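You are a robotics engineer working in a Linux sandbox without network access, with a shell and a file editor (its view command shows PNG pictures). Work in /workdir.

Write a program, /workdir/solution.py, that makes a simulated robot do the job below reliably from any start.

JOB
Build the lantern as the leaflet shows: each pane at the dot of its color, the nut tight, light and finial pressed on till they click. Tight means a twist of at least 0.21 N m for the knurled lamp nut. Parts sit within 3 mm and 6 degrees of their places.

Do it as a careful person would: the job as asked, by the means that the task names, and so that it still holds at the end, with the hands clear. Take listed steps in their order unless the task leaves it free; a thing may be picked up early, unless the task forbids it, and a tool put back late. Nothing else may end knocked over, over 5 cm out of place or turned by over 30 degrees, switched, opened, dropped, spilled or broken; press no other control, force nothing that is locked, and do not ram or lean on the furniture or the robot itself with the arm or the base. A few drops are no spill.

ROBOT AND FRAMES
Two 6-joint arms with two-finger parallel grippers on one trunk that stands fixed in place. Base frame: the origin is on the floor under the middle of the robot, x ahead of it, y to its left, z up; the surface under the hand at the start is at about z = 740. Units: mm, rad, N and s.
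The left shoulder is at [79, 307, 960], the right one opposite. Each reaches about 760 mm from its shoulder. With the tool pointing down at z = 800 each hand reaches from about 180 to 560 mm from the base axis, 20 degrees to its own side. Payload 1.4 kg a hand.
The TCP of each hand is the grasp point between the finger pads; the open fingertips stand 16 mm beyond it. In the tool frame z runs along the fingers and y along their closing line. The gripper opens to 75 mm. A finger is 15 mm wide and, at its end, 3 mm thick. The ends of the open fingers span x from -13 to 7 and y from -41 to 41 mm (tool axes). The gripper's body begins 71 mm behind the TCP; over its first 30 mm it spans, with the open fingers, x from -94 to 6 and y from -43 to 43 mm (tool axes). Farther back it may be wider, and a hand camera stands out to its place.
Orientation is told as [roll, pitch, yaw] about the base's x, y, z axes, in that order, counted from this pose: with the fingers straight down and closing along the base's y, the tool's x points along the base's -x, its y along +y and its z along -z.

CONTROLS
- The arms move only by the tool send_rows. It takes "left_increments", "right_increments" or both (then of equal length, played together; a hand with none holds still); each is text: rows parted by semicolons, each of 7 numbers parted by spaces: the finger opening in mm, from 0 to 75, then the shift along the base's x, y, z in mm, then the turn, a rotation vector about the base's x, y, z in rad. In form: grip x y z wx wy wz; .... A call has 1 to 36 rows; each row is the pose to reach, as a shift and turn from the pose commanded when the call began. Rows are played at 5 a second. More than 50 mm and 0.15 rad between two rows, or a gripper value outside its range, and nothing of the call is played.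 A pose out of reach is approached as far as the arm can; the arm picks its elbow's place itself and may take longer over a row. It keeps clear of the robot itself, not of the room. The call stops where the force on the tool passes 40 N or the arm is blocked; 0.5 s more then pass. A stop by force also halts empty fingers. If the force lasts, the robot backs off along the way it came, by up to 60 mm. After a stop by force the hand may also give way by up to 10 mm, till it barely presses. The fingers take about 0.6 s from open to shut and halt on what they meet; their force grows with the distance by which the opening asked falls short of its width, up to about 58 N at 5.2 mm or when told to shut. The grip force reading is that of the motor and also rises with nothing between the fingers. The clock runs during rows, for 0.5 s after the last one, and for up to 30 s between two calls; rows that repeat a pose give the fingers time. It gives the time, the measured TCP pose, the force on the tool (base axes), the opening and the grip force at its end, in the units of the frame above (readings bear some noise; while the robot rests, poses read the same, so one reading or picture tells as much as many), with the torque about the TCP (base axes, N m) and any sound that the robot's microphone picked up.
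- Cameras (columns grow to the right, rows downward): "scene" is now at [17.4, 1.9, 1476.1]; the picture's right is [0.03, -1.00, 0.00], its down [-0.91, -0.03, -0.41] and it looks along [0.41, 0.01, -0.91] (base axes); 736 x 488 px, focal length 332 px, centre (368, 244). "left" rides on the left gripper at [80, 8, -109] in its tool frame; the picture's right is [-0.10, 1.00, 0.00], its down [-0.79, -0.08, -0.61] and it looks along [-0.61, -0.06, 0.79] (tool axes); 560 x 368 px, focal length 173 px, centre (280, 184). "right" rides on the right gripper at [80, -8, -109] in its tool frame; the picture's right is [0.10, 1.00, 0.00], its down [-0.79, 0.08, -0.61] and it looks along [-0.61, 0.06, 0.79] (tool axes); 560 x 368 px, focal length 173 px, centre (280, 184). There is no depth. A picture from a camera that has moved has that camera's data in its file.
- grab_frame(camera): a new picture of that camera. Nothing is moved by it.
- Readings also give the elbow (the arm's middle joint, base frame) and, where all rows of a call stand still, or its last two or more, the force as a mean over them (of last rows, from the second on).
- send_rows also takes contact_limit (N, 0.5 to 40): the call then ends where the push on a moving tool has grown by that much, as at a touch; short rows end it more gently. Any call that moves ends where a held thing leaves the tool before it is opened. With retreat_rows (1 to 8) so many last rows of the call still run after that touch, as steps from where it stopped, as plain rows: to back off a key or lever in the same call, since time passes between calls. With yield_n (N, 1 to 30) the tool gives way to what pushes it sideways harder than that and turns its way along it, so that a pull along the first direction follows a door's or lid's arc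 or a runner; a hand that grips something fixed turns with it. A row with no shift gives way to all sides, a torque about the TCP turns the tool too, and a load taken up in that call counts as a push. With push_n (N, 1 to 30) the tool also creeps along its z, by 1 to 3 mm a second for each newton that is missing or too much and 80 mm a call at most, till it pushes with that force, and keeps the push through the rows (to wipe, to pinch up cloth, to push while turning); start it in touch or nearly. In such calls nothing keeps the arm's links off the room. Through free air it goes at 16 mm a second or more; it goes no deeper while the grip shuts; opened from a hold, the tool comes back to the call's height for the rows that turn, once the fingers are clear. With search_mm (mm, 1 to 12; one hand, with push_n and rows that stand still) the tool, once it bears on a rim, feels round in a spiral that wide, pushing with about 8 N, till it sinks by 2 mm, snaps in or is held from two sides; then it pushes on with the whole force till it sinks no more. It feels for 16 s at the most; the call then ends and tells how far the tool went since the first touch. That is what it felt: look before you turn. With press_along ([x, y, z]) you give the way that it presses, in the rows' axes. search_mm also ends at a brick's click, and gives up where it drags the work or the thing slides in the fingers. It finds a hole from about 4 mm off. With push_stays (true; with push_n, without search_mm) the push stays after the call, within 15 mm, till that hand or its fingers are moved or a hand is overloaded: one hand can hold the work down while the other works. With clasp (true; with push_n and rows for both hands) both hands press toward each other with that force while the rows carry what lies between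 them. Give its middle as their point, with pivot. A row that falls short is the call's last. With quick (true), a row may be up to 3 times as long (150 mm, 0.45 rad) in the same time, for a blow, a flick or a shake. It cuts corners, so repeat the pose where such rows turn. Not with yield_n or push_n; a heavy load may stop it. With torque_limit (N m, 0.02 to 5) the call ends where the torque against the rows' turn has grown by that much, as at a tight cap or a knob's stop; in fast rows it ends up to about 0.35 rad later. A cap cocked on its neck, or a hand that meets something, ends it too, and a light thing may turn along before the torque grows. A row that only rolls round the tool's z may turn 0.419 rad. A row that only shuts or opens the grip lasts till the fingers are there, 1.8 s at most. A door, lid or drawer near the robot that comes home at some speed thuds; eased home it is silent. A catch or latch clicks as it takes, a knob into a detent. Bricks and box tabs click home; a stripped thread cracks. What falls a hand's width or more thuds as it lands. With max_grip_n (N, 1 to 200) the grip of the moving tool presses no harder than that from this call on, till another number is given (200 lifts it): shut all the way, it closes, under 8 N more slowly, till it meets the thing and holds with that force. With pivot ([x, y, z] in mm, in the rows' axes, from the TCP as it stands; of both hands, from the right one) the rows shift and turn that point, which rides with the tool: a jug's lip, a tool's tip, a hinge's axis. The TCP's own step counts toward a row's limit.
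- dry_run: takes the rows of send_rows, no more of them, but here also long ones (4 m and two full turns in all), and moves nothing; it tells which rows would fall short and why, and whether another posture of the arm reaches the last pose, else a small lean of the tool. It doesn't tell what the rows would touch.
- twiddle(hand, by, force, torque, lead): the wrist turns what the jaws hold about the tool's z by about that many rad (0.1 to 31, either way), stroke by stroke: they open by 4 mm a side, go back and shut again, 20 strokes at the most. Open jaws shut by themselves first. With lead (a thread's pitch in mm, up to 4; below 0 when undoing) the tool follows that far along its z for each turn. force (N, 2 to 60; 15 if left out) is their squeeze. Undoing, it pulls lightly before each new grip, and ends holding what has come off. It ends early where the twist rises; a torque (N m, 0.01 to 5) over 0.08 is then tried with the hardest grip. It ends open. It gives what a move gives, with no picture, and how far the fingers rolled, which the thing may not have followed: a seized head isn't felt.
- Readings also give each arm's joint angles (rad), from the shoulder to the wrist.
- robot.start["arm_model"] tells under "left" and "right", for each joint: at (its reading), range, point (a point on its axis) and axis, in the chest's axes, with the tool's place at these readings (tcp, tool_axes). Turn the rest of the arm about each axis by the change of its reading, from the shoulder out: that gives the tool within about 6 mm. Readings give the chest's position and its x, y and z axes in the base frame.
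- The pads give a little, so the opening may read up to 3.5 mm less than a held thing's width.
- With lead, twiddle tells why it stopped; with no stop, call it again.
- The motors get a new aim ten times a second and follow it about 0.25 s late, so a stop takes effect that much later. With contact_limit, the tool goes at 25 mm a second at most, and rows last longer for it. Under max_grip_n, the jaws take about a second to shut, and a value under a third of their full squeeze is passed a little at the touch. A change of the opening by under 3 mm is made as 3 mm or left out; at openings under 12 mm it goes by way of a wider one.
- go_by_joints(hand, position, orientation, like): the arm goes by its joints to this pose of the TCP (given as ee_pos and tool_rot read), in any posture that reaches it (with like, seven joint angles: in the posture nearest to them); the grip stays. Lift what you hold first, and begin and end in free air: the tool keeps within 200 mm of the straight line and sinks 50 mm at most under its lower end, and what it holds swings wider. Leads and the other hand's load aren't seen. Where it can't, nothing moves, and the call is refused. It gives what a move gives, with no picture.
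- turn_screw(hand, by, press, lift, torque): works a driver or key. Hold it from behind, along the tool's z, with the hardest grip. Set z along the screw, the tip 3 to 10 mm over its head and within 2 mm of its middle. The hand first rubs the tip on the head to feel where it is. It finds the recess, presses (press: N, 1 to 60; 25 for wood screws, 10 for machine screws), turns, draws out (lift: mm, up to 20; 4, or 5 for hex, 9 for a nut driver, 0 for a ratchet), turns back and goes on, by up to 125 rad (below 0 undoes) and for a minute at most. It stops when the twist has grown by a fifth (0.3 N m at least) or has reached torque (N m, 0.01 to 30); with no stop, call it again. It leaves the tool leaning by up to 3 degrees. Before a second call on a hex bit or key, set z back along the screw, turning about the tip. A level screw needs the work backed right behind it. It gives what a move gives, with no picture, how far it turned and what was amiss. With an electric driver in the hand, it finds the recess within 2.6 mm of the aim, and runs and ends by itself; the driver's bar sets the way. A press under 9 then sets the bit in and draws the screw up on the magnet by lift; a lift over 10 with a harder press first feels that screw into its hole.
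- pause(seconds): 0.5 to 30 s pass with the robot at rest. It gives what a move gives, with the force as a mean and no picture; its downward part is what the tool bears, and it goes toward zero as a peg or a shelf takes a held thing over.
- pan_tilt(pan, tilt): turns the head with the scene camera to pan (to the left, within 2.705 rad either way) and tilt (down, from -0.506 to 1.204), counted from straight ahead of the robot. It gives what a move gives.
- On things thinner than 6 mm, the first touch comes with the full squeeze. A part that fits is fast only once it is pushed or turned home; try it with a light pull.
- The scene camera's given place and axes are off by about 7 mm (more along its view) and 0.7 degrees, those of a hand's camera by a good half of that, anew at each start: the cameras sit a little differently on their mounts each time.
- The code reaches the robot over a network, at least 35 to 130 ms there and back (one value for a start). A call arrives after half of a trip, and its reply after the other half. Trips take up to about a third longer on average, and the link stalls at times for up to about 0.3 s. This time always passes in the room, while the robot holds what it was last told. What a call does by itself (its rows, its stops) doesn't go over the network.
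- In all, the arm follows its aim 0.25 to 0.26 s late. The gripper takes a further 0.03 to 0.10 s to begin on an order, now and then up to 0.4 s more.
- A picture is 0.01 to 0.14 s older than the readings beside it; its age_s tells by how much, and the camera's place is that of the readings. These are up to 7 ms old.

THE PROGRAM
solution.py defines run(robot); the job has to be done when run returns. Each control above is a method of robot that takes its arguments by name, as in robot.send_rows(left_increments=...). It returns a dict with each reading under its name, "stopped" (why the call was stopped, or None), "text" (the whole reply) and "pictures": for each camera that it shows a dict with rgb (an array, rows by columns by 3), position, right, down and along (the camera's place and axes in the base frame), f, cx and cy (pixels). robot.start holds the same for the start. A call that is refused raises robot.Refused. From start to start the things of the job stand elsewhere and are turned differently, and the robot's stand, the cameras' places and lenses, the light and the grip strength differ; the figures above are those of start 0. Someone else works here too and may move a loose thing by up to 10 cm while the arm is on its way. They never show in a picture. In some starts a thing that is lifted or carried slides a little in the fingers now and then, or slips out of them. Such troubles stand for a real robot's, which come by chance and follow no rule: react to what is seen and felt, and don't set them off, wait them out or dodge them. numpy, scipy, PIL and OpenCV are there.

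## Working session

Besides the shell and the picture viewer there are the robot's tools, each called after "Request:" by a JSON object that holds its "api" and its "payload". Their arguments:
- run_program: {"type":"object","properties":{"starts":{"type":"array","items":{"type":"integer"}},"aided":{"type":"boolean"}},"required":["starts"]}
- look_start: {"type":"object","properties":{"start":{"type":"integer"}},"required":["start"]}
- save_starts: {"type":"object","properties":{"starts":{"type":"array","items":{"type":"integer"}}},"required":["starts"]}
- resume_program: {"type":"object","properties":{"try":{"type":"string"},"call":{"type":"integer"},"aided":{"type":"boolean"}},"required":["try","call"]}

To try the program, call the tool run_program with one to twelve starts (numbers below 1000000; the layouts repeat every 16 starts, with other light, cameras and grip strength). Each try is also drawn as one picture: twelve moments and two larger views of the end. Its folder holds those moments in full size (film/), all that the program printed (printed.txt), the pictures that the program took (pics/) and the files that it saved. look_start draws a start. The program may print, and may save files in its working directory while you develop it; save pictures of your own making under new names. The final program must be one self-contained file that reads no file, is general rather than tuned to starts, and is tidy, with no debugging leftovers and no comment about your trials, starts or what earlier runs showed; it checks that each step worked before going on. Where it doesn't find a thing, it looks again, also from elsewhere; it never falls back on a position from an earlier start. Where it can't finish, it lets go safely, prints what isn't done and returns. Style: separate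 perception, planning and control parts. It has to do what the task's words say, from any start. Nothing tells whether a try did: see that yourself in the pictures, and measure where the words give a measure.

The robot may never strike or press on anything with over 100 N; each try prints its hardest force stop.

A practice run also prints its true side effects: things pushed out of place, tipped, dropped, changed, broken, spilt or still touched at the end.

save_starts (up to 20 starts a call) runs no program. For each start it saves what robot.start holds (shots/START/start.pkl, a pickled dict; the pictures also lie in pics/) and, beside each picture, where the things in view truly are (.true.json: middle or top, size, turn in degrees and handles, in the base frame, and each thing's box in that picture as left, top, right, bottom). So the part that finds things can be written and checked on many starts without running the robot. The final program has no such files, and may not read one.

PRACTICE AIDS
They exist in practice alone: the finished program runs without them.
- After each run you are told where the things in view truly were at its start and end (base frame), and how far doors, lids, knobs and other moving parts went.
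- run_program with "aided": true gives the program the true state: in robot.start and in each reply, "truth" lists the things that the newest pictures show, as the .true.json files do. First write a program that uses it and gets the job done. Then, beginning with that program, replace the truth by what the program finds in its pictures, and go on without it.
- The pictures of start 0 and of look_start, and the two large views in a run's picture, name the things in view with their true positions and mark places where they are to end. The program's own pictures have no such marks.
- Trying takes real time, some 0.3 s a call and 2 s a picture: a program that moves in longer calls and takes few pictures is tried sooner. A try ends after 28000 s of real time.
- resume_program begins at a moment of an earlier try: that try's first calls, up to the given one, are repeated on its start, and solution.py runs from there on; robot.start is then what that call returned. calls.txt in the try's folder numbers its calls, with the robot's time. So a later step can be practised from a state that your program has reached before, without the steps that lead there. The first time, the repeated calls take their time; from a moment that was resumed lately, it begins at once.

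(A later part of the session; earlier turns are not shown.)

```bash
cd /workdir/dev; cat p5b_find.py p6_plan.py
```

```text
# =============================================================================
# Perception, part 3: finding things anywhere on the table.
# =============================================================================

def table_grid(spacing, low=(150, -620), high=(760, 540)):
    return np.array([(x, y, TABLE) for x in np.arange(low[0], high[0], spacing)
                     for y in np.arange(low[1], high[1], spacing)])


def ramp(values, low, high):
    return np.clip((values - low) / (high - low), 0, 1)


class Colours:
    """A view's pixels by colour, told from the colour of the bare table."""

    def __init__(self, view):
        logs = np.log(cv2.GaussianBlur(view.rgb, (0, 0), 0.7) + 8)
        tints = np.dstack([logs[..., 0] - logs[..., 1], logs[..., 2] - logs[..., 1], logs[..., 1]])
        local = apply(inverse(view.pose), table_grid(12, (220, -400), (600, 400)))
        local = local[~view.blocked(local)]
        if len(local) > 20:
            samples = view.sample(tints, view.pixels(local))
            samples = samples[samples[:, 0] <= np.percentile(samples[:, 0], 50)]
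            tints -= np.median(samples, axis=0)
        self.tints = tints[..., :2]
        red, blue, bright = np.moveaxis(tints, -1, 0)
        vivid = np.hypot(red, blue)
        grey = ramp(red + 0.5 * blue, 0.04, 0.11) * ramp(-vivid, -0.3, -0.22)
        self.maps = {"warm": ramp(red - 0.6 * blue, 0.2, 0.38) * ramp(-red, -0.9, -0.7),
                     "teal": ramp(-red, 0.25, 0.55) * ramp(blue, -0.15, 0.0),
                     "pale": grey,
                     "vivid": ramp(vivid, 0.16, 0.3)}
        self.bare = (vivid < 0.07) & (bright > -1.0)
        self.table = self._table_top()

    def _table_top(self):
        _, labels, sizes, _ = cv2.connectedComponentsWithStats(
            cv2.erode(self.bare.astype(np.uint8), np.ones((7, 7), np.uint8)))
        wide = np.flatnonzero(sizes[1:, cv2.CC_STAT_AREA] > 600) + 1
        mask = np.zeros(labels.shape, np.uint8)
        if len(wide):
            cv2.fillConvexPoly(mask, cv2.convexHull(cv2.findNonZero(np.isin(labels, wide).astype(np.uint8))), 1)
        return cv2.dilate(mask, np.ones((7, 7), np.uint8)).astype(np.float32)


def silhouette(view, things, blockers=()):
    """A mask of the pixels that these things cover."""
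    mask = np.zeros(view.rgb.shape[:2], np.uint8)
    back = inverse(view.pose)
    for shape, in_camera in [(thing.shape, back @ thing.pose) for thing in things] + [b[:2] for b in blockers]:
        for hull in shape.hulls:
            local = apply(in_camera, hull)
            if local[:, 2].max() > 10:
                corners = (8 * view.pixels(local)).clip(-3e5, 3e5).astype(np.int32)
                cv2.fillConvexPoly(mask, cv2.convexHull(corners), 1, shift=3)
    return mask


def grown(mask, pixels):
    return cv2.dilate(mask, cv2.getStructuringElement(cv2.MORPH_ELLIPSE, (2 * pixels + 1,) * 2))


def overlap(view, group, colour, known):
    """How well (0 to 1) the group's silhouette matches a patch of its colour, where nothing else is known."""
    mask = silhouette(view, group)
    about = grown(mask, int(np.clip(math.sqrt(mask.sum()) / 4, 3, 10))) - mask
    inside, about = (mask > 0) & ~known, (about > 0) & ~known
    return float(colour[inside].sum() / (0.8 * inside.sum() + 0.2 * mask.sum() + colour[about].sum() + 1))


def proposals(view, colour, known, group, rest, period, count):
    """The places and turns on the table at which the group would best cover a patch of its colour."""
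    shape = group[0].shape
    inner = np.vstack([apply(inverse(group[0].pose) @ thing.pose, thing.shape.inner[:24 if thing is group[0] else 4])
                       for thing in group])
    probes = np.vstack([inner, shape.middle + (inner - shape.middle) * np.clip(1 + 35 / shape.radius, 1.6, 2.6)])
    spots = table_grid(np.clip(shape.radius / 4, 4, 16))
    spots = spots[view.inside(view.project(spots), 0) & (apply(inverse(view.pose), spots)[:, 2] > 30)]
    near = grown(colour * ~known, 2 if shape.radius < 40 else 20)
    spots = spots[(view.sample(view.colours.table, view.project(spots)) > 0.5)
                  & (view.sample(near, view.project(spots + UP * apply(rest, shape.middle)[2])) > 0.5)]
    if not len(spots):
        return []
    layers = np.dstack([colour * ~known, ~known]).astype(np.float32)
    layers[[0, -1]] = layers[:, [0, -1]] = 0
    yaws = np.arange(0, max(period, 1), 30 if shape.radius < 30 else 12) * DEG
    merits, chosen = [], []
    for yaw in yaws:
        found = view.sample(layers, view.project(spots[:, None] + apply(upright((0, 0, 0), yaw) @ rest, probes)))
        inside, outside = (part.mean(axis=1) for part in np.split(found, 2, axis=1))
        merits.append(inside[:, 0] / (0.7 * inside[:, 1] + 0.3) - 0.6 * outside[:, 0] / (0.7 * outside[:, 1] + 0.3))
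    merits = np.array(merits)
    while len(chosen) < count and merits.max() > 0.25:
        turn, spot = np.unravel_index(merits.argmax(), merits.shape)
        chosen.append(upright(spots[spot], yaws[turn]) @ rest)
        alike = np.abs(wrap(yaws - yaws[turn], max(period, 1) * DEG)) < (20 if shape.radius > 30 else 40) * DEG
        merits[np.ix_(alike, np.linalg.norm(spots - spots[spot], axis=1) < min(1.5 * shape.radius, 35))] = 0
    return chosen


Find = collections.namedtuple("Find", "score pose")


def search(view, group, things, rests, count=6):
    """Where on the table the view shows the group, best first; things are those already known."""
    radius = group[0].shape.radius
    colour = view.colours.maps[LOOKS[group[0].kind][0]]
    known, finds = (grown(silhouette(view, things, view.blockers), 2) > 0) | (view.colours.table == 0), []
    for rest, period in rests:
        for pose in proposals(view, colour, known, group, rest, period, count):
            copies, about = moved(group, things, pose @ inverse(group[0].pose))
            motion, fit = locate([view], copies, about, np.clip(radius / 4, 6, 24),
                                 (period > 0) * 16 * DEG, (4, 4, 3, 0.01, 0.01, 0.1))
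            match = overlap(view, moved(copies, [], motion)[0], colour, known)
            finds.append(Find(fit.quality(prior=8) * match, levelled(motion, pose) @ pose))
    return sorted(finds, key=lambda find: -find.score)


def levelled(motion, pose):
    """The part of a motion of something at pose that keeps it on the table."""
    end = (motion @ pose)[:3, 3]
    return turned_about(frame((*(end - pose[:3, 3])[:2], 0)), end, UP * rotation_vector(motion)[2])


def find_leaflet(view):
    """The pose at which the leaflet's border best has card inside and bare table outside."""
    def border(inset):
        foot = [(0.5 * inset, y, 0.86 * inset) for y in np.linspace(-190, 190, 10)]
        return np.array(foot + [(0.5 * up, side * (210 - inset), 0.86 * up) for side in (-1, 1) for up in (20, 50, 80)])

    spots = table_grid(8, (450, -350), (800, 350))
    card, bare = view.colours.maps["pale"], view.colours.bare.astype(np.float32)
    best = Find(-1.0, None)
    for yaw in np.arange(-40, 41, 2.5) * DEG:
        inside, outside = (view.project(spots[:, None] + apply(upright((0, 0, 0), yaw), border(k))) for k in (9, -9))
        merits = (view.sample(card, inside) * view.sample(bare, outside)).mean(axis=1)
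        if merits.max() > best.score:
            best = Find(merits.max(), upright(spots[merits.argmax()], yaw))
    return best.pose


def shows(view, points, things):
    """Which points the view has a free sight of."""
    return ~view.blocked(apply(inverse(view.pose), points)) & ~hidden_by(things, points, view.pose[:3, 3])


def hue_of(views, points, things):
    """The hue (rad) of the most vivid of these points, over the views that show them."""
    tints = np.vstack([view.sample(view.colours.tints, view.project(points[shows(view, points, things)])) for view in views])
    vivid = np.linalg.norm(tints, axis=1)
    return azimuth(tints[vivid >= np.median(vivid)].mean(axis=0)) if len(tints) else np.nan


def dot_hues(views, base, things):
    patch = at_height(regular_polygon(2.0, 6), 1.0)
    return np.array([hue_of(views, apply(base.pose, patch + heading(k * 60 * DEG) * DOT_RING), things) for k in range(6)])


def pane_hues(views, panes, things):
    sheet = np.array([(x, 0, z) for x in range(-22, 23, 4) for z in range(58, 93, 4)], float)
    return np.array([hue_of(views, apply(pane.pose, sheet), [thing for thing in things if thing is not pane])
                     for pane in panes])


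def match_hues(first, second):
    """For each of the first hues its partner among the second, and by how much the next best pairing is worse."""
    misses = np.nan_to_num(wrap(first[:, None] - second) ** 2)
    orders = np.array(list(itertools.permutations(range(len(second)))))
    costs = misses[np.arange(len(first)), orders].sum(axis=1)
    return orders[costs.argmin()], np.sort(costs)[1] - costs.min()


# =============================================================================
# Planning, part 1: what is where, and free paths.
# =============================================================================

SPOTS = table_grid(20, (160, -560), (690, 500))


class World:
    """Everything the arms have to keep clear of."""

    FAR = 40.0
    BETWEEN_ARMS = 32.0
    NOBODY = np.zeros((0, 3)), np.zeros(0)

    def __init__(self, arms):
        self.arms = arms
        self.things = [Thing("stand", np.eye(4))]
        self.places = []
        self.bare = np.zeros(len(SPOTS), bool)

    def standing(self, ignore=()):
        """The things that are not in a hand."""
        held = [arm.load for arm in self.arms]
        return [thing for thing in self.things if thing not in held and thing not in ignore]

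    def of_kind(self, kind):
        return [thing for thing in self.things if thing.kind == kind]

    def group(self, thing):
        """The fixture that the thing is or stands in, and all that stands in it."""
        fixture = thing.carrier or thing
        return [fixture] + [other for other in self.standing() if other.carrier is fixture]

    def is_free(self, place):
        return not any(thing.place is place for thing in self.things)

    def is_filled(self, place):
        return any(thing.place is place and thing.seated and thing.dot == place.dot for thing in self.things)

    def other(self, arm):
        return next(candidate for candidate in self.arms if candidate is not arm)

    def clearance(self, points, ignore=()):
        return np.min([thing.shape.clearance(apply(inverse(thing.pose), points)) for thing in self.standing(ignore)], axis=0)

    def room(self, arm, angles, gap, load=None, ignore=(), others=None):
        """The least clearance of the arm at each set of joint angles.

        others are balls (centres, radii) that take the place of the other arm as it stands.
        """
        centres, radii = arm_balls(arm, angles, gap, load)
        gaps = np.minimum(centres[..., 2] - TABLE - radii, self.FAR)
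        low, high = (centres - radii[:, None]).min(axis=(0, 1)), (centres + radii[:, None]).max(axis=(0, 1))
        for thing in self.standing(ignore):
            corners = apply(thing.pose, thing.shape.corners)
            if np.any(corners.min(axis=0) > high + self.FAR) or np.any(corners.max(axis=0) < low - self.FAR):
                continue
            local = apply(inverse(thing.pose), centres)
            beyond = np.maximum(thing.shape.bounds[0] - local, local - thing.shape.bounds[1])
            boxed = np.linalg.norm(np.maximum(beyond, 0), axis=-1)
            near = boxed - radii < gaps
            if near.any():
                distance = np.maximum(thing.shape.clearance(local[near]), np.where(boxed > 0, boxed, -1e6)[near])
                gaps[near] = np.minimum(gaps[near], distance - np.broadcast_to(radii, near.shape)[near])
        room = gaps.min(axis=1)
        if others is None:
            other = self.other(arm)
            others = arm_balls(other, other.angles, other.gap, other.carried)
        points = others[0].reshape(-1, 3)
        sizes = np.broadcast_to(others[1] + self.BETWEEN_ARMS, others[0].shape[:-1]).ravel()
        near = np.all((points + sizes[:, None] > low - self.FAR) & (points - sizes[:, None] < high + self.FAR), axis=1)
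        if near.any():
            room = np.minimum(room, [(cdist(pose, points[near]) - sizes[near] - radii[:, None]).min() for pose in centres])
        return room


def move_all(group, motion):
    for thing in group:
        thing.pose = motion @ thing.pose


def arm_balls(arm, angles, gap, load=None):
    """Centres (poses x balls x 3) and radii of balls that fill the arm; load is (shape, pose in the tool)."""
    tool, joints = arm.model.chain(np.atleast_2d(angles))
    balls = Hand.balls(round(gap))
    if load:
        balls = np.vstack([balls, np.c_[apply(load[1], load[0].balls[:, :3]), load[0].balls[:, 3]]])
    hand = balls[:, :3] @ tool[:, :3, :3].transpose(0, 2, 1) + tool[:, None, :3, 3]
    links = [joints[:, 2] + share * (joints[:, 3] - joints[:, 2]) for share in (0.0, 0.25, 0.5, 0.75, 1.0)]
    return np.concatenate([hand, np.stack(links + [joints[:, 4]], axis=1)], axis=1), np.r_[balls[:, 3], [50] * 5, 45]


def column(pose, rise, spacing=15.0):
    """The pose and copies of it straight above, up to rise."""
    return np.array([shifted(pose, UP * z) for z in np.linspace(0, rise, math.ceil(rise / spacing) + 1)])


def plan_route(world, arm, goal, gap, others=None, wanted=18.0):
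    """Finely sampled legs of joint angles from where the arm is to the tool pose goal, or None.

    Away from its ends the route also keeps above small things that may have been moved unseen.
    """
    rng = np.random.default_rng(0)
    root = arm.model.linkage.root
    vias = [tool_pose(root + heading(turn) * rng.uniform(180, 480) + UP * rng.uniform(0, 170),
                      turn + rng.uniform(-1, 1), rng.uniform(0, 1.1)) for turn in arm.side * rng.uniform(-1.3, 1.1, 60)]
    nodes, margin = arm.model.joints(np.concatenate([[goal], column(arm.pose, 210, 35)[1:], column(goal, 210, 35)[1:], vias]))
    if margin[0] < 0:
        return None
    nodes = np.vstack([arm.angles, nodes[:1], nodes[1:][margin[1:] > 0.08]])

    def free(angles):
        centres, radii = arm_balls(arm, angles, gap, arm.carried)
        return np.c_[world.room(arm, angles, gap, arm.carried, others=others), (centres[..., 2] - radii).min(axis=1) - TABLE]

    room = free(nodes)
    if room[1, 0] < 4:
        return None
    keep = (room[:, 0] > np.minimum(wanted, room[:2, 0].min() - 1)) | (np.arange(len(nodes)) < 2)
    nodes, room = nodes[keep], room[keep]
    marks = np.c_[arm.model.tool(nodes)[:, :3, 3], 200 * nodes]
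    cost, legs = cdist(marks, marks) + 90, {}
    for _ in range(120):
        distance, previous = dijkstra(cost, indices=1, return_predecessors=True)
        if not np.isfinite(distance[0]):
            break
        stops = [0]
        while stops[-1] != 1:
            stops.append(previous[stops[-1]])
        for a, b in zip(stops, stops[1:]):
            if (a, b) not in legs:
                leg = np.linspace(nodes[a], nodes[b], math.ceil(cost[a, b] / 22) + 1)
                off = cdist(arm.model.tool(leg)[:, :2, 3], marks[:2, :2])
                needed = (room[:2] - 2 + np.maximum(off - 3, 0)[..., None] * (0.2, 0.5)).min(axis=1)
                if np.any(free(leg) < np.minimum(needed, (wanted, 70))):
                    cost[a, b] = cost[b, a] = np.inf
                    break
                legs[a, b] = leg
        else:
            return [legs[pair] for pair in zip(stops, stops[1:])]
    return None


def plan_routes(world, goals, gaps):
    """Routes for one or both arms, in an order in which they could go one after the other; or None."""
    for order in itertools.permutations(goals):
        routes, others = {}, None
        for arm in order:
            routes[arm] = plan_route(world, arm, goals[arm], gaps[arm], others)
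            if routes[arm] is None:
                break
            others = arm_balls(arm, routes[arm][-1][-1], gaps[arm], arm.carried)
        else:
            return routes
    return None


def distances_between(first, second):
    """The clearance between two arms, for each pose of the one and each of the other; both are given as balls."""
    sizes = first[1][:, None] + second[1] + World.BETWEEN_ARMS
    return np.array([[(cdist(a, b) - sizes).min() for b in second[0]] for a in first[0]])


def least_delay(first, second):
    """By how many rows the second of two arms has to wait; each is given as the balls along its track."""
    gaps = distances_between(first, second)
    needed = min(15.0, gaps[-1].min(), gaps[:, 0].min())
    rows = np.arange(sum(gaps.shape))[:, None]
    for delay in range(len(gaps)):
        if gaps[np.clip(rows + (-2, -1, 0, 1), 0, len(gaps) - 1), np.clip(rows - delay, 0, gaps.shape[1] - 1)].min() >= needed:
            return delay
    return len(gaps)


# =============================================================================
# Planning, part 2: grips, moves and viewpoints.
# =============================================================================

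Grip = collections.namedtuple("Grip", "pose width cost")
Move = collections.namedtuple("Move", "cost arm thing grip tool place spin aim")
NO_MOVE = Move(np.inf, *[None] * 7)
HOVER = 45.0


def opening(grip):
    return min(grip.width + 22, Hand.OPEN)


def grip_at(kind, yaw, tilt, height=None):
    """The pose of the tool in the part's axes."""
    handling = HANDLING[kind]
    return tool_pose(UP * (height or handling.height), yaw, tilt) @ frame((0, 0, handling.beyond - Hand.LEVELS[0]))


@functools.lru_cache
def grips_of(kind):
    handling = HANDLING[kind]
    ways = {"post": [(30, 19, 0), (90, 19, 0), (0, 22, 3), (60, 22, 3)],
            "roof": [(yaw, handling.width, 0) for yaw in (0, 20, 40)]}.get(kind, [(0, handling.width, 0)])
    return [Grip(grip_at(kind, yaw * DEG, tilt * DEG), width, cost + abs(tilt - handling.tilt) / 40)
            for yaw, width, cost in ways for tilt in range(-120, 125, 5)]


def posture_cost(angles, margin):
    return np.where(margin > 0.08, 4 * np.maximum(0, 0.35 - margin) + 0.15 * (angles[..., 4:] ** 2).sum(axis=-1), np.inf)


class Reach:
    """The ways for one arm to have a part at one pose, and to go straight up from there, in each of some grips."""

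    def __init__(self, world, arm, thing, pose, rise, grips=None):
        self.world, self.arm, self.thing, self.rise = world, arm, thing, rise
        self.grips = grips or grips_of(thing.kind)
        turns = HANDLING[thing.kind].turns
        spins = np.array([upright((0, 0, 0), k * 2 * math.pi / turns) for k in range(turns)])
        self.tools = pose @ spins @ np.array([grip.pose for grip in self.grips])[:, None]
        angles, margin = arm.model.joints(np.stack([self.tools, frame(UP * rise) @ self.tools]))
        self.costs = posture_cost(angles[0], margin.min(axis=0)) + 20 * np.abs(self.tools[..., 2, 1])
        self.bounds = self.costs.min(axis=1)
        self.known = {}

    def best(self, index):
        """Cost and tool pose of the best way that is free in this grip."""
        if index not in self.known:
            self.known[index] = np.inf, None
            for turn in np.argsort(self.costs[index]):
                cost, tool = self.costs[index, turn], self.tools[index, turn]
                if cost >= min(self.known[index][0], 12):
                    break
                path = self.arm.model.joints(column(shifted(tool, UP * 4), self.rise - 4))[0]
                room = self.world.room(self.arm, path, opening(self.grips[index]), ignore=[self.thing], others=World.NOBODY)
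                cost += 0.1 * max(0, 14 - room[1:].min()) + 0.3 * max(0, 4 - room[0])
                if room[0] > 2.5 and room[1:].min() > 3.5 and cost < self.known[index][0]:
                    self.known[index] = cost, tool
        return self.known[index]


def lift_for(thing):
    return max(HOVER, thing.place.entry + 20 if thing.place else 0)


def picks_of(world, thing, pose=None, rise=None):
    return [Reach(world, arm, thing, thing.pose if pose is None else pose, rise or lift_for(thing)) for arm in world.arms]


def cheapest_move(world, picks, place, limit=np.inf):
    """The best way, if it costs less than limit, to take a part as in one of the picks and bring it to the place."""
    puts = {arm: Reach(world, arm, picks[0].thing, place.pose, place.entry + 25) for arm in world.arms}
    costs = np.array([grip.cost for grip in picks[0].grips])
    bounds = np.array([costs + pick.bounds + puts[pick.arm].bounds for pick in picks])
    best = NO_MOVE._replace(cost=limit)
    for which, index in zip(*np.unravel_index(np.argsort(bounds, axis=None), bounds.shape)):
        if bounds[which, index] >= best.cost:
            break
        pick = picks[which]
        grip, (cost, tool) = pick.grips[index], puts[pick.arm].best(index)
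        cost += grip.cost
        if cost + pick.bounds[index] < best.cost and cost + pick.best(index)[0] < best.cost:
            best = Move(cost + pick.best(index)[0], pick.arm, pick.thing, grip, pick.best(index)[1],
                        place, inverse(place.pose) @ tool @ inverse(grip.pose), place)
    return best if best.arm else NO_MOVE


def table_places(world, thing, near, count=4):
    """Places on bare table for the part, in the ways it can rest there."""
    size = thing.shape.radius
    bare = cdist(SPOTS, SPOTS) < size + 35
    free = (bare @ world.bare >= 0.85 * bare.sum(axis=1).max()) & (world.clearance(SPOTS + UP * 5, [thing]) > size + 45)
    costs, places = np.where(free, np.linalg.norm((SPOTS - near)[:, :2], axis=1), np.inf), []
    rest, period = LOOKS[thing.kind][1][0]
    while len(places) < count * max(1, period // 45) and np.isfinite(costs.min()):
        spot = SPOTS[costs.argmin()]
        costs[np.linalg.norm(SPOTS - spot, axis=1) < 90] = np.inf
        for yaw in np.arange(max(1, period // 45)) * 45 * DEG:
            pose = upright((0, 0, 0), yaw) @ rest
            places.append(Place(thing.kind, shifted(pose, spot - apply(pose, thing.shape.middle) * (1, 1, 0))))
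    return places


def plan_move(world, things, places, spare):
    """The next move toward filling the places, the hardest one first.

    Where no arm can both take a part and set it in, it first goes to one of the spare places or onto the table.
    """
    picks = {thing: picks_of(world, thing) for thing in things}
    options = []
    for place in places:
        fitting = [pick for thing in things if thing.dot == place.dot for pick in picks[thing]]
        options.append((cheapest_move(world, fitting, place), place, fitting))
    best, place, fitting = max(options, key=lambda option: option[0].cost)
    for thing in dict.fromkeys(pick.thing for pick in fitting):
        for on_table in (False, True):
            if best.cost > (6.0 if on_table else 3.0):
                stages = table_places(world, thing, (thing.middle + place.pose[:3, 3]) / 2) if on_table else spare
                for stage in (stage for stage in stages if stage is not place):
                    first = cheapest_move(world, picks[thing], stage, best.cost - 1.5)
                    if first.arm:
                        onward = picks_of(world, thing, stage.pose, max(HOVER, stage.entry + 20))
                        cost = first.cost + 1.5 + cheapest_move(world, onward, place, best.cost - first.cost - 1.5).cost
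                        best = first._replace(cost=cost, aim=place) if cost < best.cost else best
    return best


def plan_strokes(world, nut):
    """The arm, the grip and the range of headings (rad) with which the nut can be turned farthest in one go."""
    headings, best = np.arange(-180, 181, 5) * DEG, (0.0, None, None, None)
    for arm, tilt in itertools.product(world.arms, range(15, 50, 5)):
        grip = grip_at("nut", 0.0, tilt * DEG, HANDLING["nut"].height + 1)
        angles, margin = arm.model.joints(np.array([upright(nut.pose[:3, 3], a) @ grip for a in headings]))
        free = margin > 0.1
        if free.any():
            free[free] = world.room(arm, angles[free], 48, ignore=[nut], others=World.NOBODY) > 1.5
        ends = np.flatnonzero(np.diff(np.r_[0, free, 0])).reshape(-1, 2)
        for low, high in zip(headings[ends[:, 0]], headings[ends[:, 1] - 1]):
            spare = max(0.0, high - low - 205 * DEG) / 2
            merit = high - low - 2 * spare - abs(tilt - 20) * DEG
            if merit > best[0]:
                best = merit, arm, Grip(grip, HANDLING["nut"].width, 0.0), (low + spare, high - spare)
    return best[1:]


def viewpoints(world, arm, points, ray_cost, distances, downs, others=None):
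    """Tool poses from which the hand's camera has the points in view, best first.

    ray_cost rates a direction of the line of sight; downs are the depressions (degrees) to try.
    """
    target, mount = points.mean(axis=0), arm.model.mount()
    line = target - (arm.pose @ mount)[:3, 3]
    rays, tools, costs, ray_of = [unit(line)], [arm.pose], [max(length(line), min(distances)) / 100 - 0.5], [0]
    for turn, down in itertools.product(np.arange(-140, 141, 20) * DEG, np.array(downs) * DEG):
        rays.append(heading(turn) * math.cos(down) - UP * math.sin(down))
        for aside, above in itertools.product((-0.7, -0.35, 0.0, 0.35, 0.7), (0.15, 0.45)):
            tool = tool_pose((0, 0, 0), turn + aside, 53 * DEG - down + above)
            for distance in distances:
                tools.append(shifted(tool, target - rays[-1] * distance - tool[:3, :3] @ mount[:3, 3]))
                costs.append(distance / 100 + 0.3 * abs(aside))
                ray_of.append(len(rays) - 1)
    angles, margin = arm.model.joints(np.array(tools))
    usable = np.flatnonzero((margin > 0.08) & (np.array(costs) < max(distances) / 100 + 0.25))
    rated = {ray: ray_cost(rays[ray]) for ray in {ray_of[k] for k in usable}}
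    costs = np.array(costs) + 4 * np.maximum(0, 0.25 - margin) + 0.2 * np.abs(angles - arm.angles).max(axis=1)
    for k in sorted(usable, key=lambda k: costs[k] + rated[ray_of[k]]):
        if np.isfinite(rated[ray_of[k]]) and in_view(arm, tools[k], points) \
                and world.room(arm, angles[k], arm.gap, arm.carried, others=others)[0] > 20:
            yield tools[k]


def in_view(arm, tool, points):
    """Whether the points are in the hand camera's picture, and clear of its own fingers."""
    local = apply(inverse(tool @ arm.model.mount()), points)
    return np.all(np.abs(local[:, :2]) < local[:, 2:] * (1.3, 0.85)) and not np.any(
        Hand.shape(arm.side, round(arm.gap)).hides(apply(inverse(tool), points), arm.model.mount()[:3, 3], 3.0))


def watch_spots(world, arm, tool, place):
    """Where the other hand's camera best sees what the worker's own cannot: how far off the held part's tip is."""
    entering = shifted(tool, UP * (place.entry + 4))
    held = Thing(arm.load.kind, entering @ arm.in_tool)
    things = world.standing() + [Thing("hand", entering, Hand.shape(arm.side, round(arm.gap)))]
    tip = apply(held.pose, place.tip)
    depth = unit(tip - (entering @ arm.model.mount())[:3, 3])

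    def ray_cost(ray):
        points, tangents = visible_edges([held], things, tip - ray * 170)
        weights = 1 / (1 + (np.linalg.norm(points - tip, axis=1) / 30) ** 2)
        gain = weights @ (unit(np.cross(ray, tangents)) @ depth) ** 2
        return -1.2 * math.log(gain) + abs(ray[2] + 0.45) if gain > 1.5 else np.inf

    swept = arm_balls(arm, arm.model.joints(column(tool, max(place.entry + 25, HOVER), 40))[0], arm.gap + 20, arm.carried)
    points = tip + np.array(list(itertools.product((-12, 12), (-12, 12), (-35, 15))))
    return viewpoints(world, world.other(arm), points, ray_cost, (150, 190, 240, 300), (15, 28, 40, 55), swept)


def look_spots(world, arm, point):
    """Where the hand's camera has a close and free view down on a point."""
    def ray_cost(ray):
        return np.inf if hidden_by(world.standing(), point[None], point - ray * 250)[0] else abs(ray[2] + 0.85)

    points = point + np.array(list(itertools.product((-30, 30), (-30, 30), (0,))))
    return viewpoints(world, arm, points, ray_cost, (200, 260, 330), (40, 55, 70), World.NOBODY)


def calibration_spots(arm, base):
    """Poses in quite different postures, from which the hand's camera sees the base."""
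    centre = base.pose[:3, 3]
    radial = azimuth(centre - arm.model.linkage.root)
    for back, up, aside, tilt in ((60, 236, 0, 25), (40, 226, -50, 25), (40, 226, 50, 25), (0, 226, 0, 45), (130, 216, 0, 5),
                                  (100, 166, -40, 30), (90, 136, -60, 15), (90, 136, 0, 45), (90, 136, 60, 15),
                                  (100, 166, 40, 30)):
        tools = np.array([tool_pose(centre - heading(radial + aside * DEG / 2) * (back + more) + UP * up,
                                    radial + aside * DEG, tilt * DEG) for more in range(0, 140, 20)])
        yield tools[arm.model.joints(tools)[1] > 0.08]


def rest_pose(arm):
    return tool_pose((230, 400 * arm.side, 1030), 20 * DEG * arm.side, 25 * DEG)
```

```bash
cd /workdir/dev; cat p7_control.py p9_job.py; cat x1.py rec.py lib.py load.py tr.sh
```

```text
# =============================================================================
# Control, part 1: the link to the robot, and the arms.
# =============================================================================

class Trouble(Exception):
    """A step did not go as planned."""


class Link:
    """Passes calls to the robot and keeps its latest readings."""

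    MOST_ROWS = 36

    def __init__(self, robot):
        self.robot, self.readings = robot, robot.start
        self.clicks = 0

    def call(self, control, **arguments):
        try:
            self.readings = getattr(self.robot, control)(**arguments)
        except self.robot.Refused as refusal:
            raise Trouble(f"{control} was refused: {refusal}") from refusal
        self.clicks += any(line.startswith("heard") and ("snap" in line or "click" in line)
                           for line in self.readings["text"].splitlines())
        return self.readings

    def picture(self, camera):
        return View(self.robot.grab_frame(camera=camera)["pictures"][camera])

    def play(self, tracks, **options):
        """Play each arm's rows of grip and joint angles, as steps from its present pose; tells whether a limit ended it."""
        count, widest = max(map(len, tracks.values())), 0.149 * (3 if options.get("quick") else 1)
        tracks = {arm: track[np.minimum(np.arange(count), len(track) - 1)] for arm, track in tracks.items()}
        poses = {arm: np.concatenate([[arm.read_pose], arm.model.linkage.chain(track[:, 1:])[0]])
                 for arm, track in tracks.items()}
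        done = 0
        while done < count:
            steps = {arm: increments(poses[arm][done:done + self.MOST_ROWS + 1], widest) for arm in tracks}
            taken, texts = min(map(len, steps.values())), {}
            for arm, track in tracks.items():
                rows = np.c_[track[done:done + taken, 0], steps[arm][:taken]]
                texts[arm.name + "_increments"] = ";".join(" ".join(f"{value:.4f}" for value in row) for row in rows)
                arm.grip = rows[-1, 0]
            reply = self.call("send_rows", **texts, **options)
            done += taken
            for arm in tracks:
                if arm.load and not arm.holds:
                    raise Trouble(f"the {arm.load.kind} has left the {arm.name} hand")
            if reply["stopped"] and ("torque_limit" in options or "search_mm" in options):
                return True
            if reply["stopped"] or "out of reach" in reply["text"]:
                raise Trouble(f"an arm was held up: {reply['stopped'] or 'out of reach'}")
        return False


def increments(poses, widest):
    """Steps from the first pose to the others, for as long as their turns differ by less than widest."""
    steps = [np.zeros(6)]
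    for pose in poses[1:]:
        step = difference(pose, poses[0])
        if length(step[3:] - steps[-1][3:]) > math.pi:
            step[3:] -= 2 * math.pi * unit(step[3:])
        if len(steps) > 1 and length(step[3:] - steps[-1][3:]) > widest:
            break
        steps.append(step)
    return np.array(steps[1:])


class Arm:
    """One arm. Poses are true ones as far as they are known; joint angles are as the motors read them."""

    LEAD = np.array([10, 14, 14, 26, 16, 16]) * 1e-3
    STIFFNESS = np.array([400.0, 500.0, 400.0, 65.0, 50.0, 50.0])
    DRAG = 3.0
    CREEP = 3.2

    def __init__(self, link, name):
        self.link, self.name, self.side = link, name, SIDES[name]
        self.model = Calibration(self.side, link.readings["chest position"])
        self.grip = min(self.gap, Hand.OPEN)
        self.load, self.in_tool, self.width = None, None, 0.0
        self.drift = np.eye(4)
        self.told_mount = inverse(self.read_pose) @ View(link.readings["pictures"][name]).told

    def reading(self, key):
        return self.link.readings[f"{self.name}_{key}"]

    @property
    def read_pose(self):
        return frame(self.reading("ee_pos"), Rotation.from_euler("xyz", self.reading("tool_rot")).as_matrix() @ TOOL_DOWN)

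    @property
    def angles(self):
        return self.model.linkage.joints(self.read_pose)[0]

    @property
    def pose(self):
        return self.model.tool(self.angles)

    @property
    def gap(self):
        return float(self.reading("finger_gap"))

    @property
    def holds(self):
        return self.gap > self.width - min(6.0, 0.7 * self.width)

    @property
    def carried(self):
        return (self.load.shape, self.in_tool) if self.load else None

    @property
    def load_pose(self):
        """The held part's pose, put right by the drift that the latest pictures showed."""
        return self.drift @ self.pose @ self.in_tool

    @property
    def upward_force(self):
        return float(self.link.readings.get(self.name + "_mean force", self.reading("wrist_force"))[2])

    def picture(self):
        view = self.link.picture(self.name)
        view.angles = self.model.linkage.joints(view.told @ inverse(self.told_mount))[0]
        view.tool = self.model.tool(view.angles)
        view.pose = view.tool @ self.model.mount()
        view.blockers = [(Hand.shape(self.side, round(self.gap)), inverse(self.model.mount()), 1.5)]
        return view

    def track(self, rows, grip=None):
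        return np.c_[np.full(len(rows), np.clip(self.grip if grip is None else grip, 0, Hand.OPEN)), rows]

    def send(self, rows, grip=None, **options):
        return self.link.play({self: self.track(rows, grip)}, **options)

    def still(self, count):
        return np.tile(self.angles, (count, 1))

    def paced(self, path, speed):
        """Rows that follow a finely sampled path of joint angles at speed (mm/s), easing in and out."""
        poses = self.model.linkage.chain(path)[0]
        steps = np.array([difference(b, a) for a, b in zip(poses, poses[1:])])
        turns = np.maximum(np.linalg.norm(steps[:, 3:], axis=1), np.abs(np.diff(path, axis=0)).max(axis=1))
        progress = np.r_[0, np.cumsum(np.maximum(np.linalg.norm(steps[:, :3], axis=1) * 5 / speed, turns / 0.135) + 1e-9)]
        pace = np.ones(math.ceil(progress[-1]))
        if len(pace) > 2:
            pace = np.r_[0.4, pace[1:], 0.6, 0.25]
        marks = np.cumsum(pace) / pace.sum() * progress[-1]
        return np.column_stack([np.interp(marks, progress, joint) for joint in path.T])

    def rows(self, legs, speed, land=False):
        """Rows along the legs. To land is to end from above, each joint always from the same side,
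        so that its friction repeats and the next step can make up for it."""
        there = legs[-1][-1]
        way, ending = np.zeros(6), [0.0]
        if land:
            way = self.model.joints(shifted(self.model.tool(there), UP * 8))[0] - there
            way, ending = np.copysign(np.maximum(np.abs(way), self.LEAD), way + 1e-3), [1, 1, 0.6, 0.25, 0, 0, 0]
        legs = legs[:-1] + [legs[-1] + np.linspace(0, 1, len(legs[-1]))[:, None] * way]
        return np.vstack([self.paced(leg, speed) for leg in legs] + [there + np.outer(ending, way)])

    def line_to(self, target):
        path, margin = self.model.joints(straight_line(self.pose, target))
        if margin[1:].min() < min(0.0, margin[0]):
            raise Trouble(f"the {self.name} arm cannot go straight there")
        return [path]

    def rise(self, height, grip=None, speed=90.0, **options):
        """Go straight up, as far as the arm reaches; first set the grip, if one is given."""
        path, margin = self.model.joints(column(self.pose, height, 5))
        path = path[:max(2, np.argmin(np.r_[margin, -1] > min(0.02, margin[0] - 0.01)))]
        self.send(np.vstack([self.still(2 * (grip is not None)), self.rows([path], speed)]), grip, **options)

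    def come_down(self, target, speed=100.0):
        self.send(self.rows(self.line_to(target), speed, land=True))

    def settle(self, target, point, tolerance, tries=6):
        """Come down again and again till a point of the tool is that near its place, seen from above."""
        for attempt in range(tries):
            self.come_down(nudged(self.pose, difference(target, self.pose) * (1.0 if attempt < 2 else 0.6)))
            miss = apply(self.pose, point) - apply(target, point)
            note('   settle', miss)
            if length(miss[:2]) < tolerance * (1 + attempt / tries) and abs(miss[2]) < 1.5:
                break

    def _downward(self):
        """The change of the joints for each mm that the tool goes down."""
        here, below = self.model.joints(np.array([self.pose, shifted(self.pose, -UP * 10)]))[0]
        return (below - here) / 10

    def pushing(self, force):
        """Options with which the tool creeps truly downward till it pushes with that force."""
        way = self.model.linkage.chain(self.angles + self._downward())[0][:3, 3] - self.read_pose[:3, 3]
        return {"push_n": force, "press_along": unit(way).round(4).tolist()}

    def sink(self, depth, force=3.0):
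        """Go down by about depth, or till something is in the way."""
        bottom = self.pose[2, 3] - depth
        while (left := self.pose[2, 3] - bottom) > 2:
            before, count = self.pose[2, 3], int(np.clip(left / self.CREEP, 1, 16))
            self.send(self.still(count), **self.pushing(force))
            if before - self.pose[2, 3] < 0.6 * count * self.CREEP:
                break

    def press(self, depth, force, step=2.0):
        """Press straight down in small steps till it clicks, or up to that depth or force; tells whether it clicked.

        The wrist is softer than the other joints, so a mere step down would also push sideways.
        The aim is therefore skewed in step with the force.
        """
        bottom, met, clicks = self.pose[2, 3] - depth, 0.0, self.link.clicks
        for _ in range(45):
            tool, axes, points = self.model.linkage.chain(self.angles)
            levers = np.cross(axes, tool[:3, 3] - points)[:, 2]
            give, down = -levers * 1e-3 / self.STIFFNESS, self._downward()
            grown = max(self.upward_force - self.DRAG, 0.0) - met
            met += grown
            note('   press', self.pose[2, 3] - bottom, brief(self))
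            if self.pose[2, 3] <= bottom or met >= force or self.link.clicks > clicks:
                break
            self.send(np.tile(self.angles + down * step + (give + down * (levers @ give)) * grown, (3, 1)))
        return self.link.clicks > clicks


# =============================================================================
# The job.
# =============================================================================

class Job:
    """Builds the lantern step by step, and gets over what goes wrong on the way."""

    PATIENCE = 6

    def __init__(self, robot):
        self.link = Link(robot)
        self.world = World([Arm(self.link, name) for name in SIDES])
        self.mover = Mover(self.link, self.world)
        self.scout = Scout(self.link, self.world, self.mover)
        self.fitter = Fitter(self.link, self.world, self.mover)
        self.steps, self.nut_tight = [], False
        self.move = NO_MOVE

    def prepare(self):
        self.steps = leaflet_steps(self.scout.survey())
        self.world.places += [place for places in self.steps for place in places]

    def build(self):
        for places in self.steps:
            self.persist(lambda: self.fill(places))
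            if places[0].kind == "nut":
                self.persist(lambda: self.tighten(places))
            print(f"done: {places[0].kind}")

    def persist(self, work):
        """Do a piece of work; after a trouble, draw back and go on from how things then stand."""
        for attempt in range(self.PATIENCE):
            try:
                if attempt:
                    self.draw_back()
                return work()
            except Trouble as trouble:
                note('TROUBLE', trouble)
                print(f"trouble: {trouble}")
        raise Trouble("too many troubles at one step")

    def draw_back(self):
        """Lift the working hand clear, find what got lost, and put down what is still held."""
        world, arm = self.world, self.move.arm
        if arm:
            if arm.load and not arm.holds:
                arm.load.pose, arm.load.sure, arm.load = arm.load_pose, False, None
            clear = self.move.place.pose[2, 3] + self.move.place.entry + 25 - arm.load_pose[2, 3] if arm.load else 0.0
            arm.rise(max(HOVER, min(clear, 200.0)), None if arm.load else min(arm.gap + 16, Hand.OPEN))
        for thing in world.standing():
            if not thing.sure and thing.kind != "finial":
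                self.scout.look_again(thing)
        if arm and arm.load:
            self.put_aside(arm)

    def put_aside(self, arm):
        """Set the held part in a rack or on the table, to take it anew."""
        world, thing = self.world, arm.load
        racks = [place for place in world.places
                 if place.kind == thing.kind and place.carrier.kind in RACKS and world.is_free(place)]
        for place in racks + table_places(world, thing, arm.pose[:3, 3]):
            tool = Reach(world, arm, thing, place.pose, place.entry + 25, [self.move.grip]).best(0)[1]
            if tool is not None:
                self.move = self.move._replace(place=place, spin=inverse(place.pose) @ tool @ inverse(self.move.grip.pose))
                return self.fitter.put(self.move)
        raise Trouble(f"there is no room to put the {thing.kind} down")

    def fill(self, places):
        world = self.world
        for _ in range(4 * len(places)):
            wanted = [place for place in places if not world.is_filled(place)]
            if not wanted:
                return
            things = [thing for thing in world.of_kind(places[0].kind)
                      if not (thing.place in places and world.is_filled(thing.place))]
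            astray = [thing for thing in things if thing.place in places]
            if self.move.aim in wanted and self.move.thing.place is self.move.place is not self.move.aim:
                things, wanted = [self.move.thing], [self.move.aim]
            elif astray:
                things = astray[:1]
            wanted = [place for place in wanted if any(thing.dot == place.dot and (thing.place is place or world.is_free(place))
                                                       for thing in things)]
            for thing in things:
                if not thing.sure:
                    self.scout.look_again(thing)
            spare = [place for place in world.places if place.kind == places[0].kind and world.is_free(place)]
            move = plan_move(world, things, wanted, spare) if wanted else NO_MOVE
            if move is NO_MOVE:
                raise Trouble(f"no hand can bring a {places[0].kind} to its place")
            note('MOVE', move.thing.kind, move.arm.name, move.cost, 'tilt', lean_of(move.grip.pose @ frame(turn=(math.pi, 0, 0))) / DEG,
                 'from', move.thing.pose[:3, 3], 'to', move.place.pose[:3, 3], 'stage' * (move.place is not move.aim), 'clock', self.link.readings.get('clock'))
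            checkpoint(self)
            self.move = move
            self.fitter.pick(move)
            self.fitter.put(move)
        raise Trouble(f"the {places[0].kind} does not get to its place")

    def tighten(self, places):
        self.fill(places)
        checkpoint(self)
        self.fitter.screw_home(self.world.of_kind("nut")[0])
        self.nut_tight = True

    def finish(self):
        """Let go of whatever is held, take the hands away, and say what is not done."""
        for ending in (self.let_go, self.mover.rest):
            try:
                ending()
            except Trouble as trouble:
                print(f"trouble: {trouble}")
        undone = [place.kind for places in self.steps for place in places if not self.world.is_filled(place)]
        undone += ["tightening the nut"] * (not self.nut_tight) if self.steps else ["everything"]
        print("not done: " + ", ".join(undone) if undone else "the lantern is built")

    def let_go(self):
        for arm in self.world.arms:
            if arm.load:
                arm.sink(arm.load_pose[2, 3] - TABLE)
                arm.load = None
                arm.rise(2 * HOVER, arm.gap + 16)


def run(robot):
    job = Job(robot)
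    try:
        job.prepare()
        job.build()
    except Trouble as trouble:
        print(f"stopped: {trouble}")
    job.finish()
"""dev harness: logging, dumps, checkpoints"""
import io,traceback
_R=[None]
def note(*a):
    if _R[0]: _R[0].note(*[np.round(x,2) if isinstance(x,(np.ndarray,float)) else x for x in a])
def begin(robot,n=0):
    _R[0]=rec.Recorder(robot,n); return _R[0]
def brief(arm,r=None):
    r=r or arm.link.readings; h=arm.name
    return 'F %s T %s gap %.1f/%.0f %s'%(np.round(r.get(h+'_mean force',r[h+'_wrist_force']),1),np.round(r[h+'_ft_torque'],2),arm.gap,r[h+'_grip_force'],extra(r))
def extra(r):
    return ' | '.join(l for l in r['text'].split('\n') if not l.startswith(('left_','right_','clock','chest','head','left joints','right joints')))
class _P(pickle.Pickler):
    def persistent_id(s,o):
        if isinstance(o,Link): return ('link',)
        if isinstance(o,Shape):
            for k,v in SHAPES.items():
                if v is o: return ('shape',k)
        if isinstance(o,View): return ('view',)
class _U(pickle.Unpickler):
    link=None
    def persistent_load(s,p): return s.link if p[0]=='link' else SHAPES[p[1]] if p[0]=='shape' else None
    def find_class(s,m,n): return globals()[n] if m in('lib','__main__','solution') else super().find_class(m,n)
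def _dumps(o): b=io.BytesIO(); _P(b).dump(o); return b.getvalue()
def _loads(b,link=None): u=_U(io.BytesIO(b)); u.link=link; return u.load()
def dump(tag,W,arm,views,**kw):
    if _R[0] and _R[0].robot.__class__.__name__!='Mock':
        d=dict(tag=tag,n=_R[0].n,things=W.standing(),kind=arm.load and arm.load.kind,in_tool=arm.in_tool,side=arm.side,gaps=(arm.gap,W.other(arm).gap),
               mounts=(arm.model.mount(),W.other(arm).model.mount()),poses=[v.pose for v in views],tools=[v.tool for v in views],**kw)
        with open('dumps.pkl','ab') as f: pickle.dump(_dumps(d),f)
def checkpoint(job):
    if _R[0] and _R[0].robot.__class__.__name__!='Mock':
        os.makedirs('ck',exist_ok=True) if False else None
        with open('cks.pkl','ab') as f: pickle.dump((_R[0].n,_dumps(job)),f)
        note('checkpoint')
def loads(path):
    f=open(path,'rb')
    while True:
        try: yield pickle.load(f)
        except EOFError: return
def rundir(run): return sorted(glob.glob(f'/workdir/runs/{run}*'))[0]
def restore(robot,run,n=None):
    cks=dict(loads(rundir(run)+'/cks.pkl')); n=min(cks) if n is None else n
    job=_loads(cks[n],Link(robot)); job.scout.views=[]; return job
"""dev: recording proxy"""
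import pickle,time,numpy as np
class Recorder:
    def __init__(s,robot,n=0):
        s.robot=robot; s.start=robot.start; s.Refused=robot.Refused; s.n=n; s.f=open('log.pkl','wb'); s.t=open('trace.txt','w',buffering=1); s.last=robot.start; s.t0=time.time()
        pickle.dump(('start',n,{},robot.start),s.f)
    def note(s,*a):
        print('[%d]'%s.n,*a,file=s.t)
    def __getattr__(s,name):
        def call(**kw):
            s.n+=1
            try: r=getattr(s.robot,name)(**kw)
            except s.Refused as e:
                s.note('REFUSED',name,e); raise
            pickle.dump((name,s.n,kw,r),s.f); s.f.flush()
            if 'clock' in r: s.last=r
            if r.get('stopped'): s.note('stopped:',r['stopped'])
            for l in r.get('text','').split('\n'):
                if 'sound' in l or 'heard' in l: s.note(l)
            return r
        return call
def read(run):
    import glob
    f=open(glob.glob(f'/workdir/runs/{run}*/log.pkl')[0],'rb'); L={}
    while True:
        try: e=pickle.load(f)
        except Exception: return L
        L[e[1]]=e
exec(open('/workdir/dev/load.py').read())
import rec
exec(compile(open('/workdir/dev/x1.py').read(),'/workdir/dev/x1.py','exec'))
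exec(compile(open('/workdir/dev/bench.py').read(),'/workdir/dev/bench.py','exec'))
import os
for _f in sorted(os.listdir('/workdir/dev')):
    if _f[0]=='p' and _f[1].isdigit() and _f.endswith('.py'):
        exec(compile(open('/workdir/dev/'+_f).read(),'/workdir/dev/'+_f,'exec'))
exec(open('/workdir/dev/geo.py').read())
#!/bin/bash
# tr.sh run [pattern-to-exclude]
sed 's/  */ /g; s/\[ /\[/g; s/ \]/\]/g' /workdir/runs/$1*/trace.txt | grep -vE "${2:-^$}" | cut -c1-${3:-170}
```

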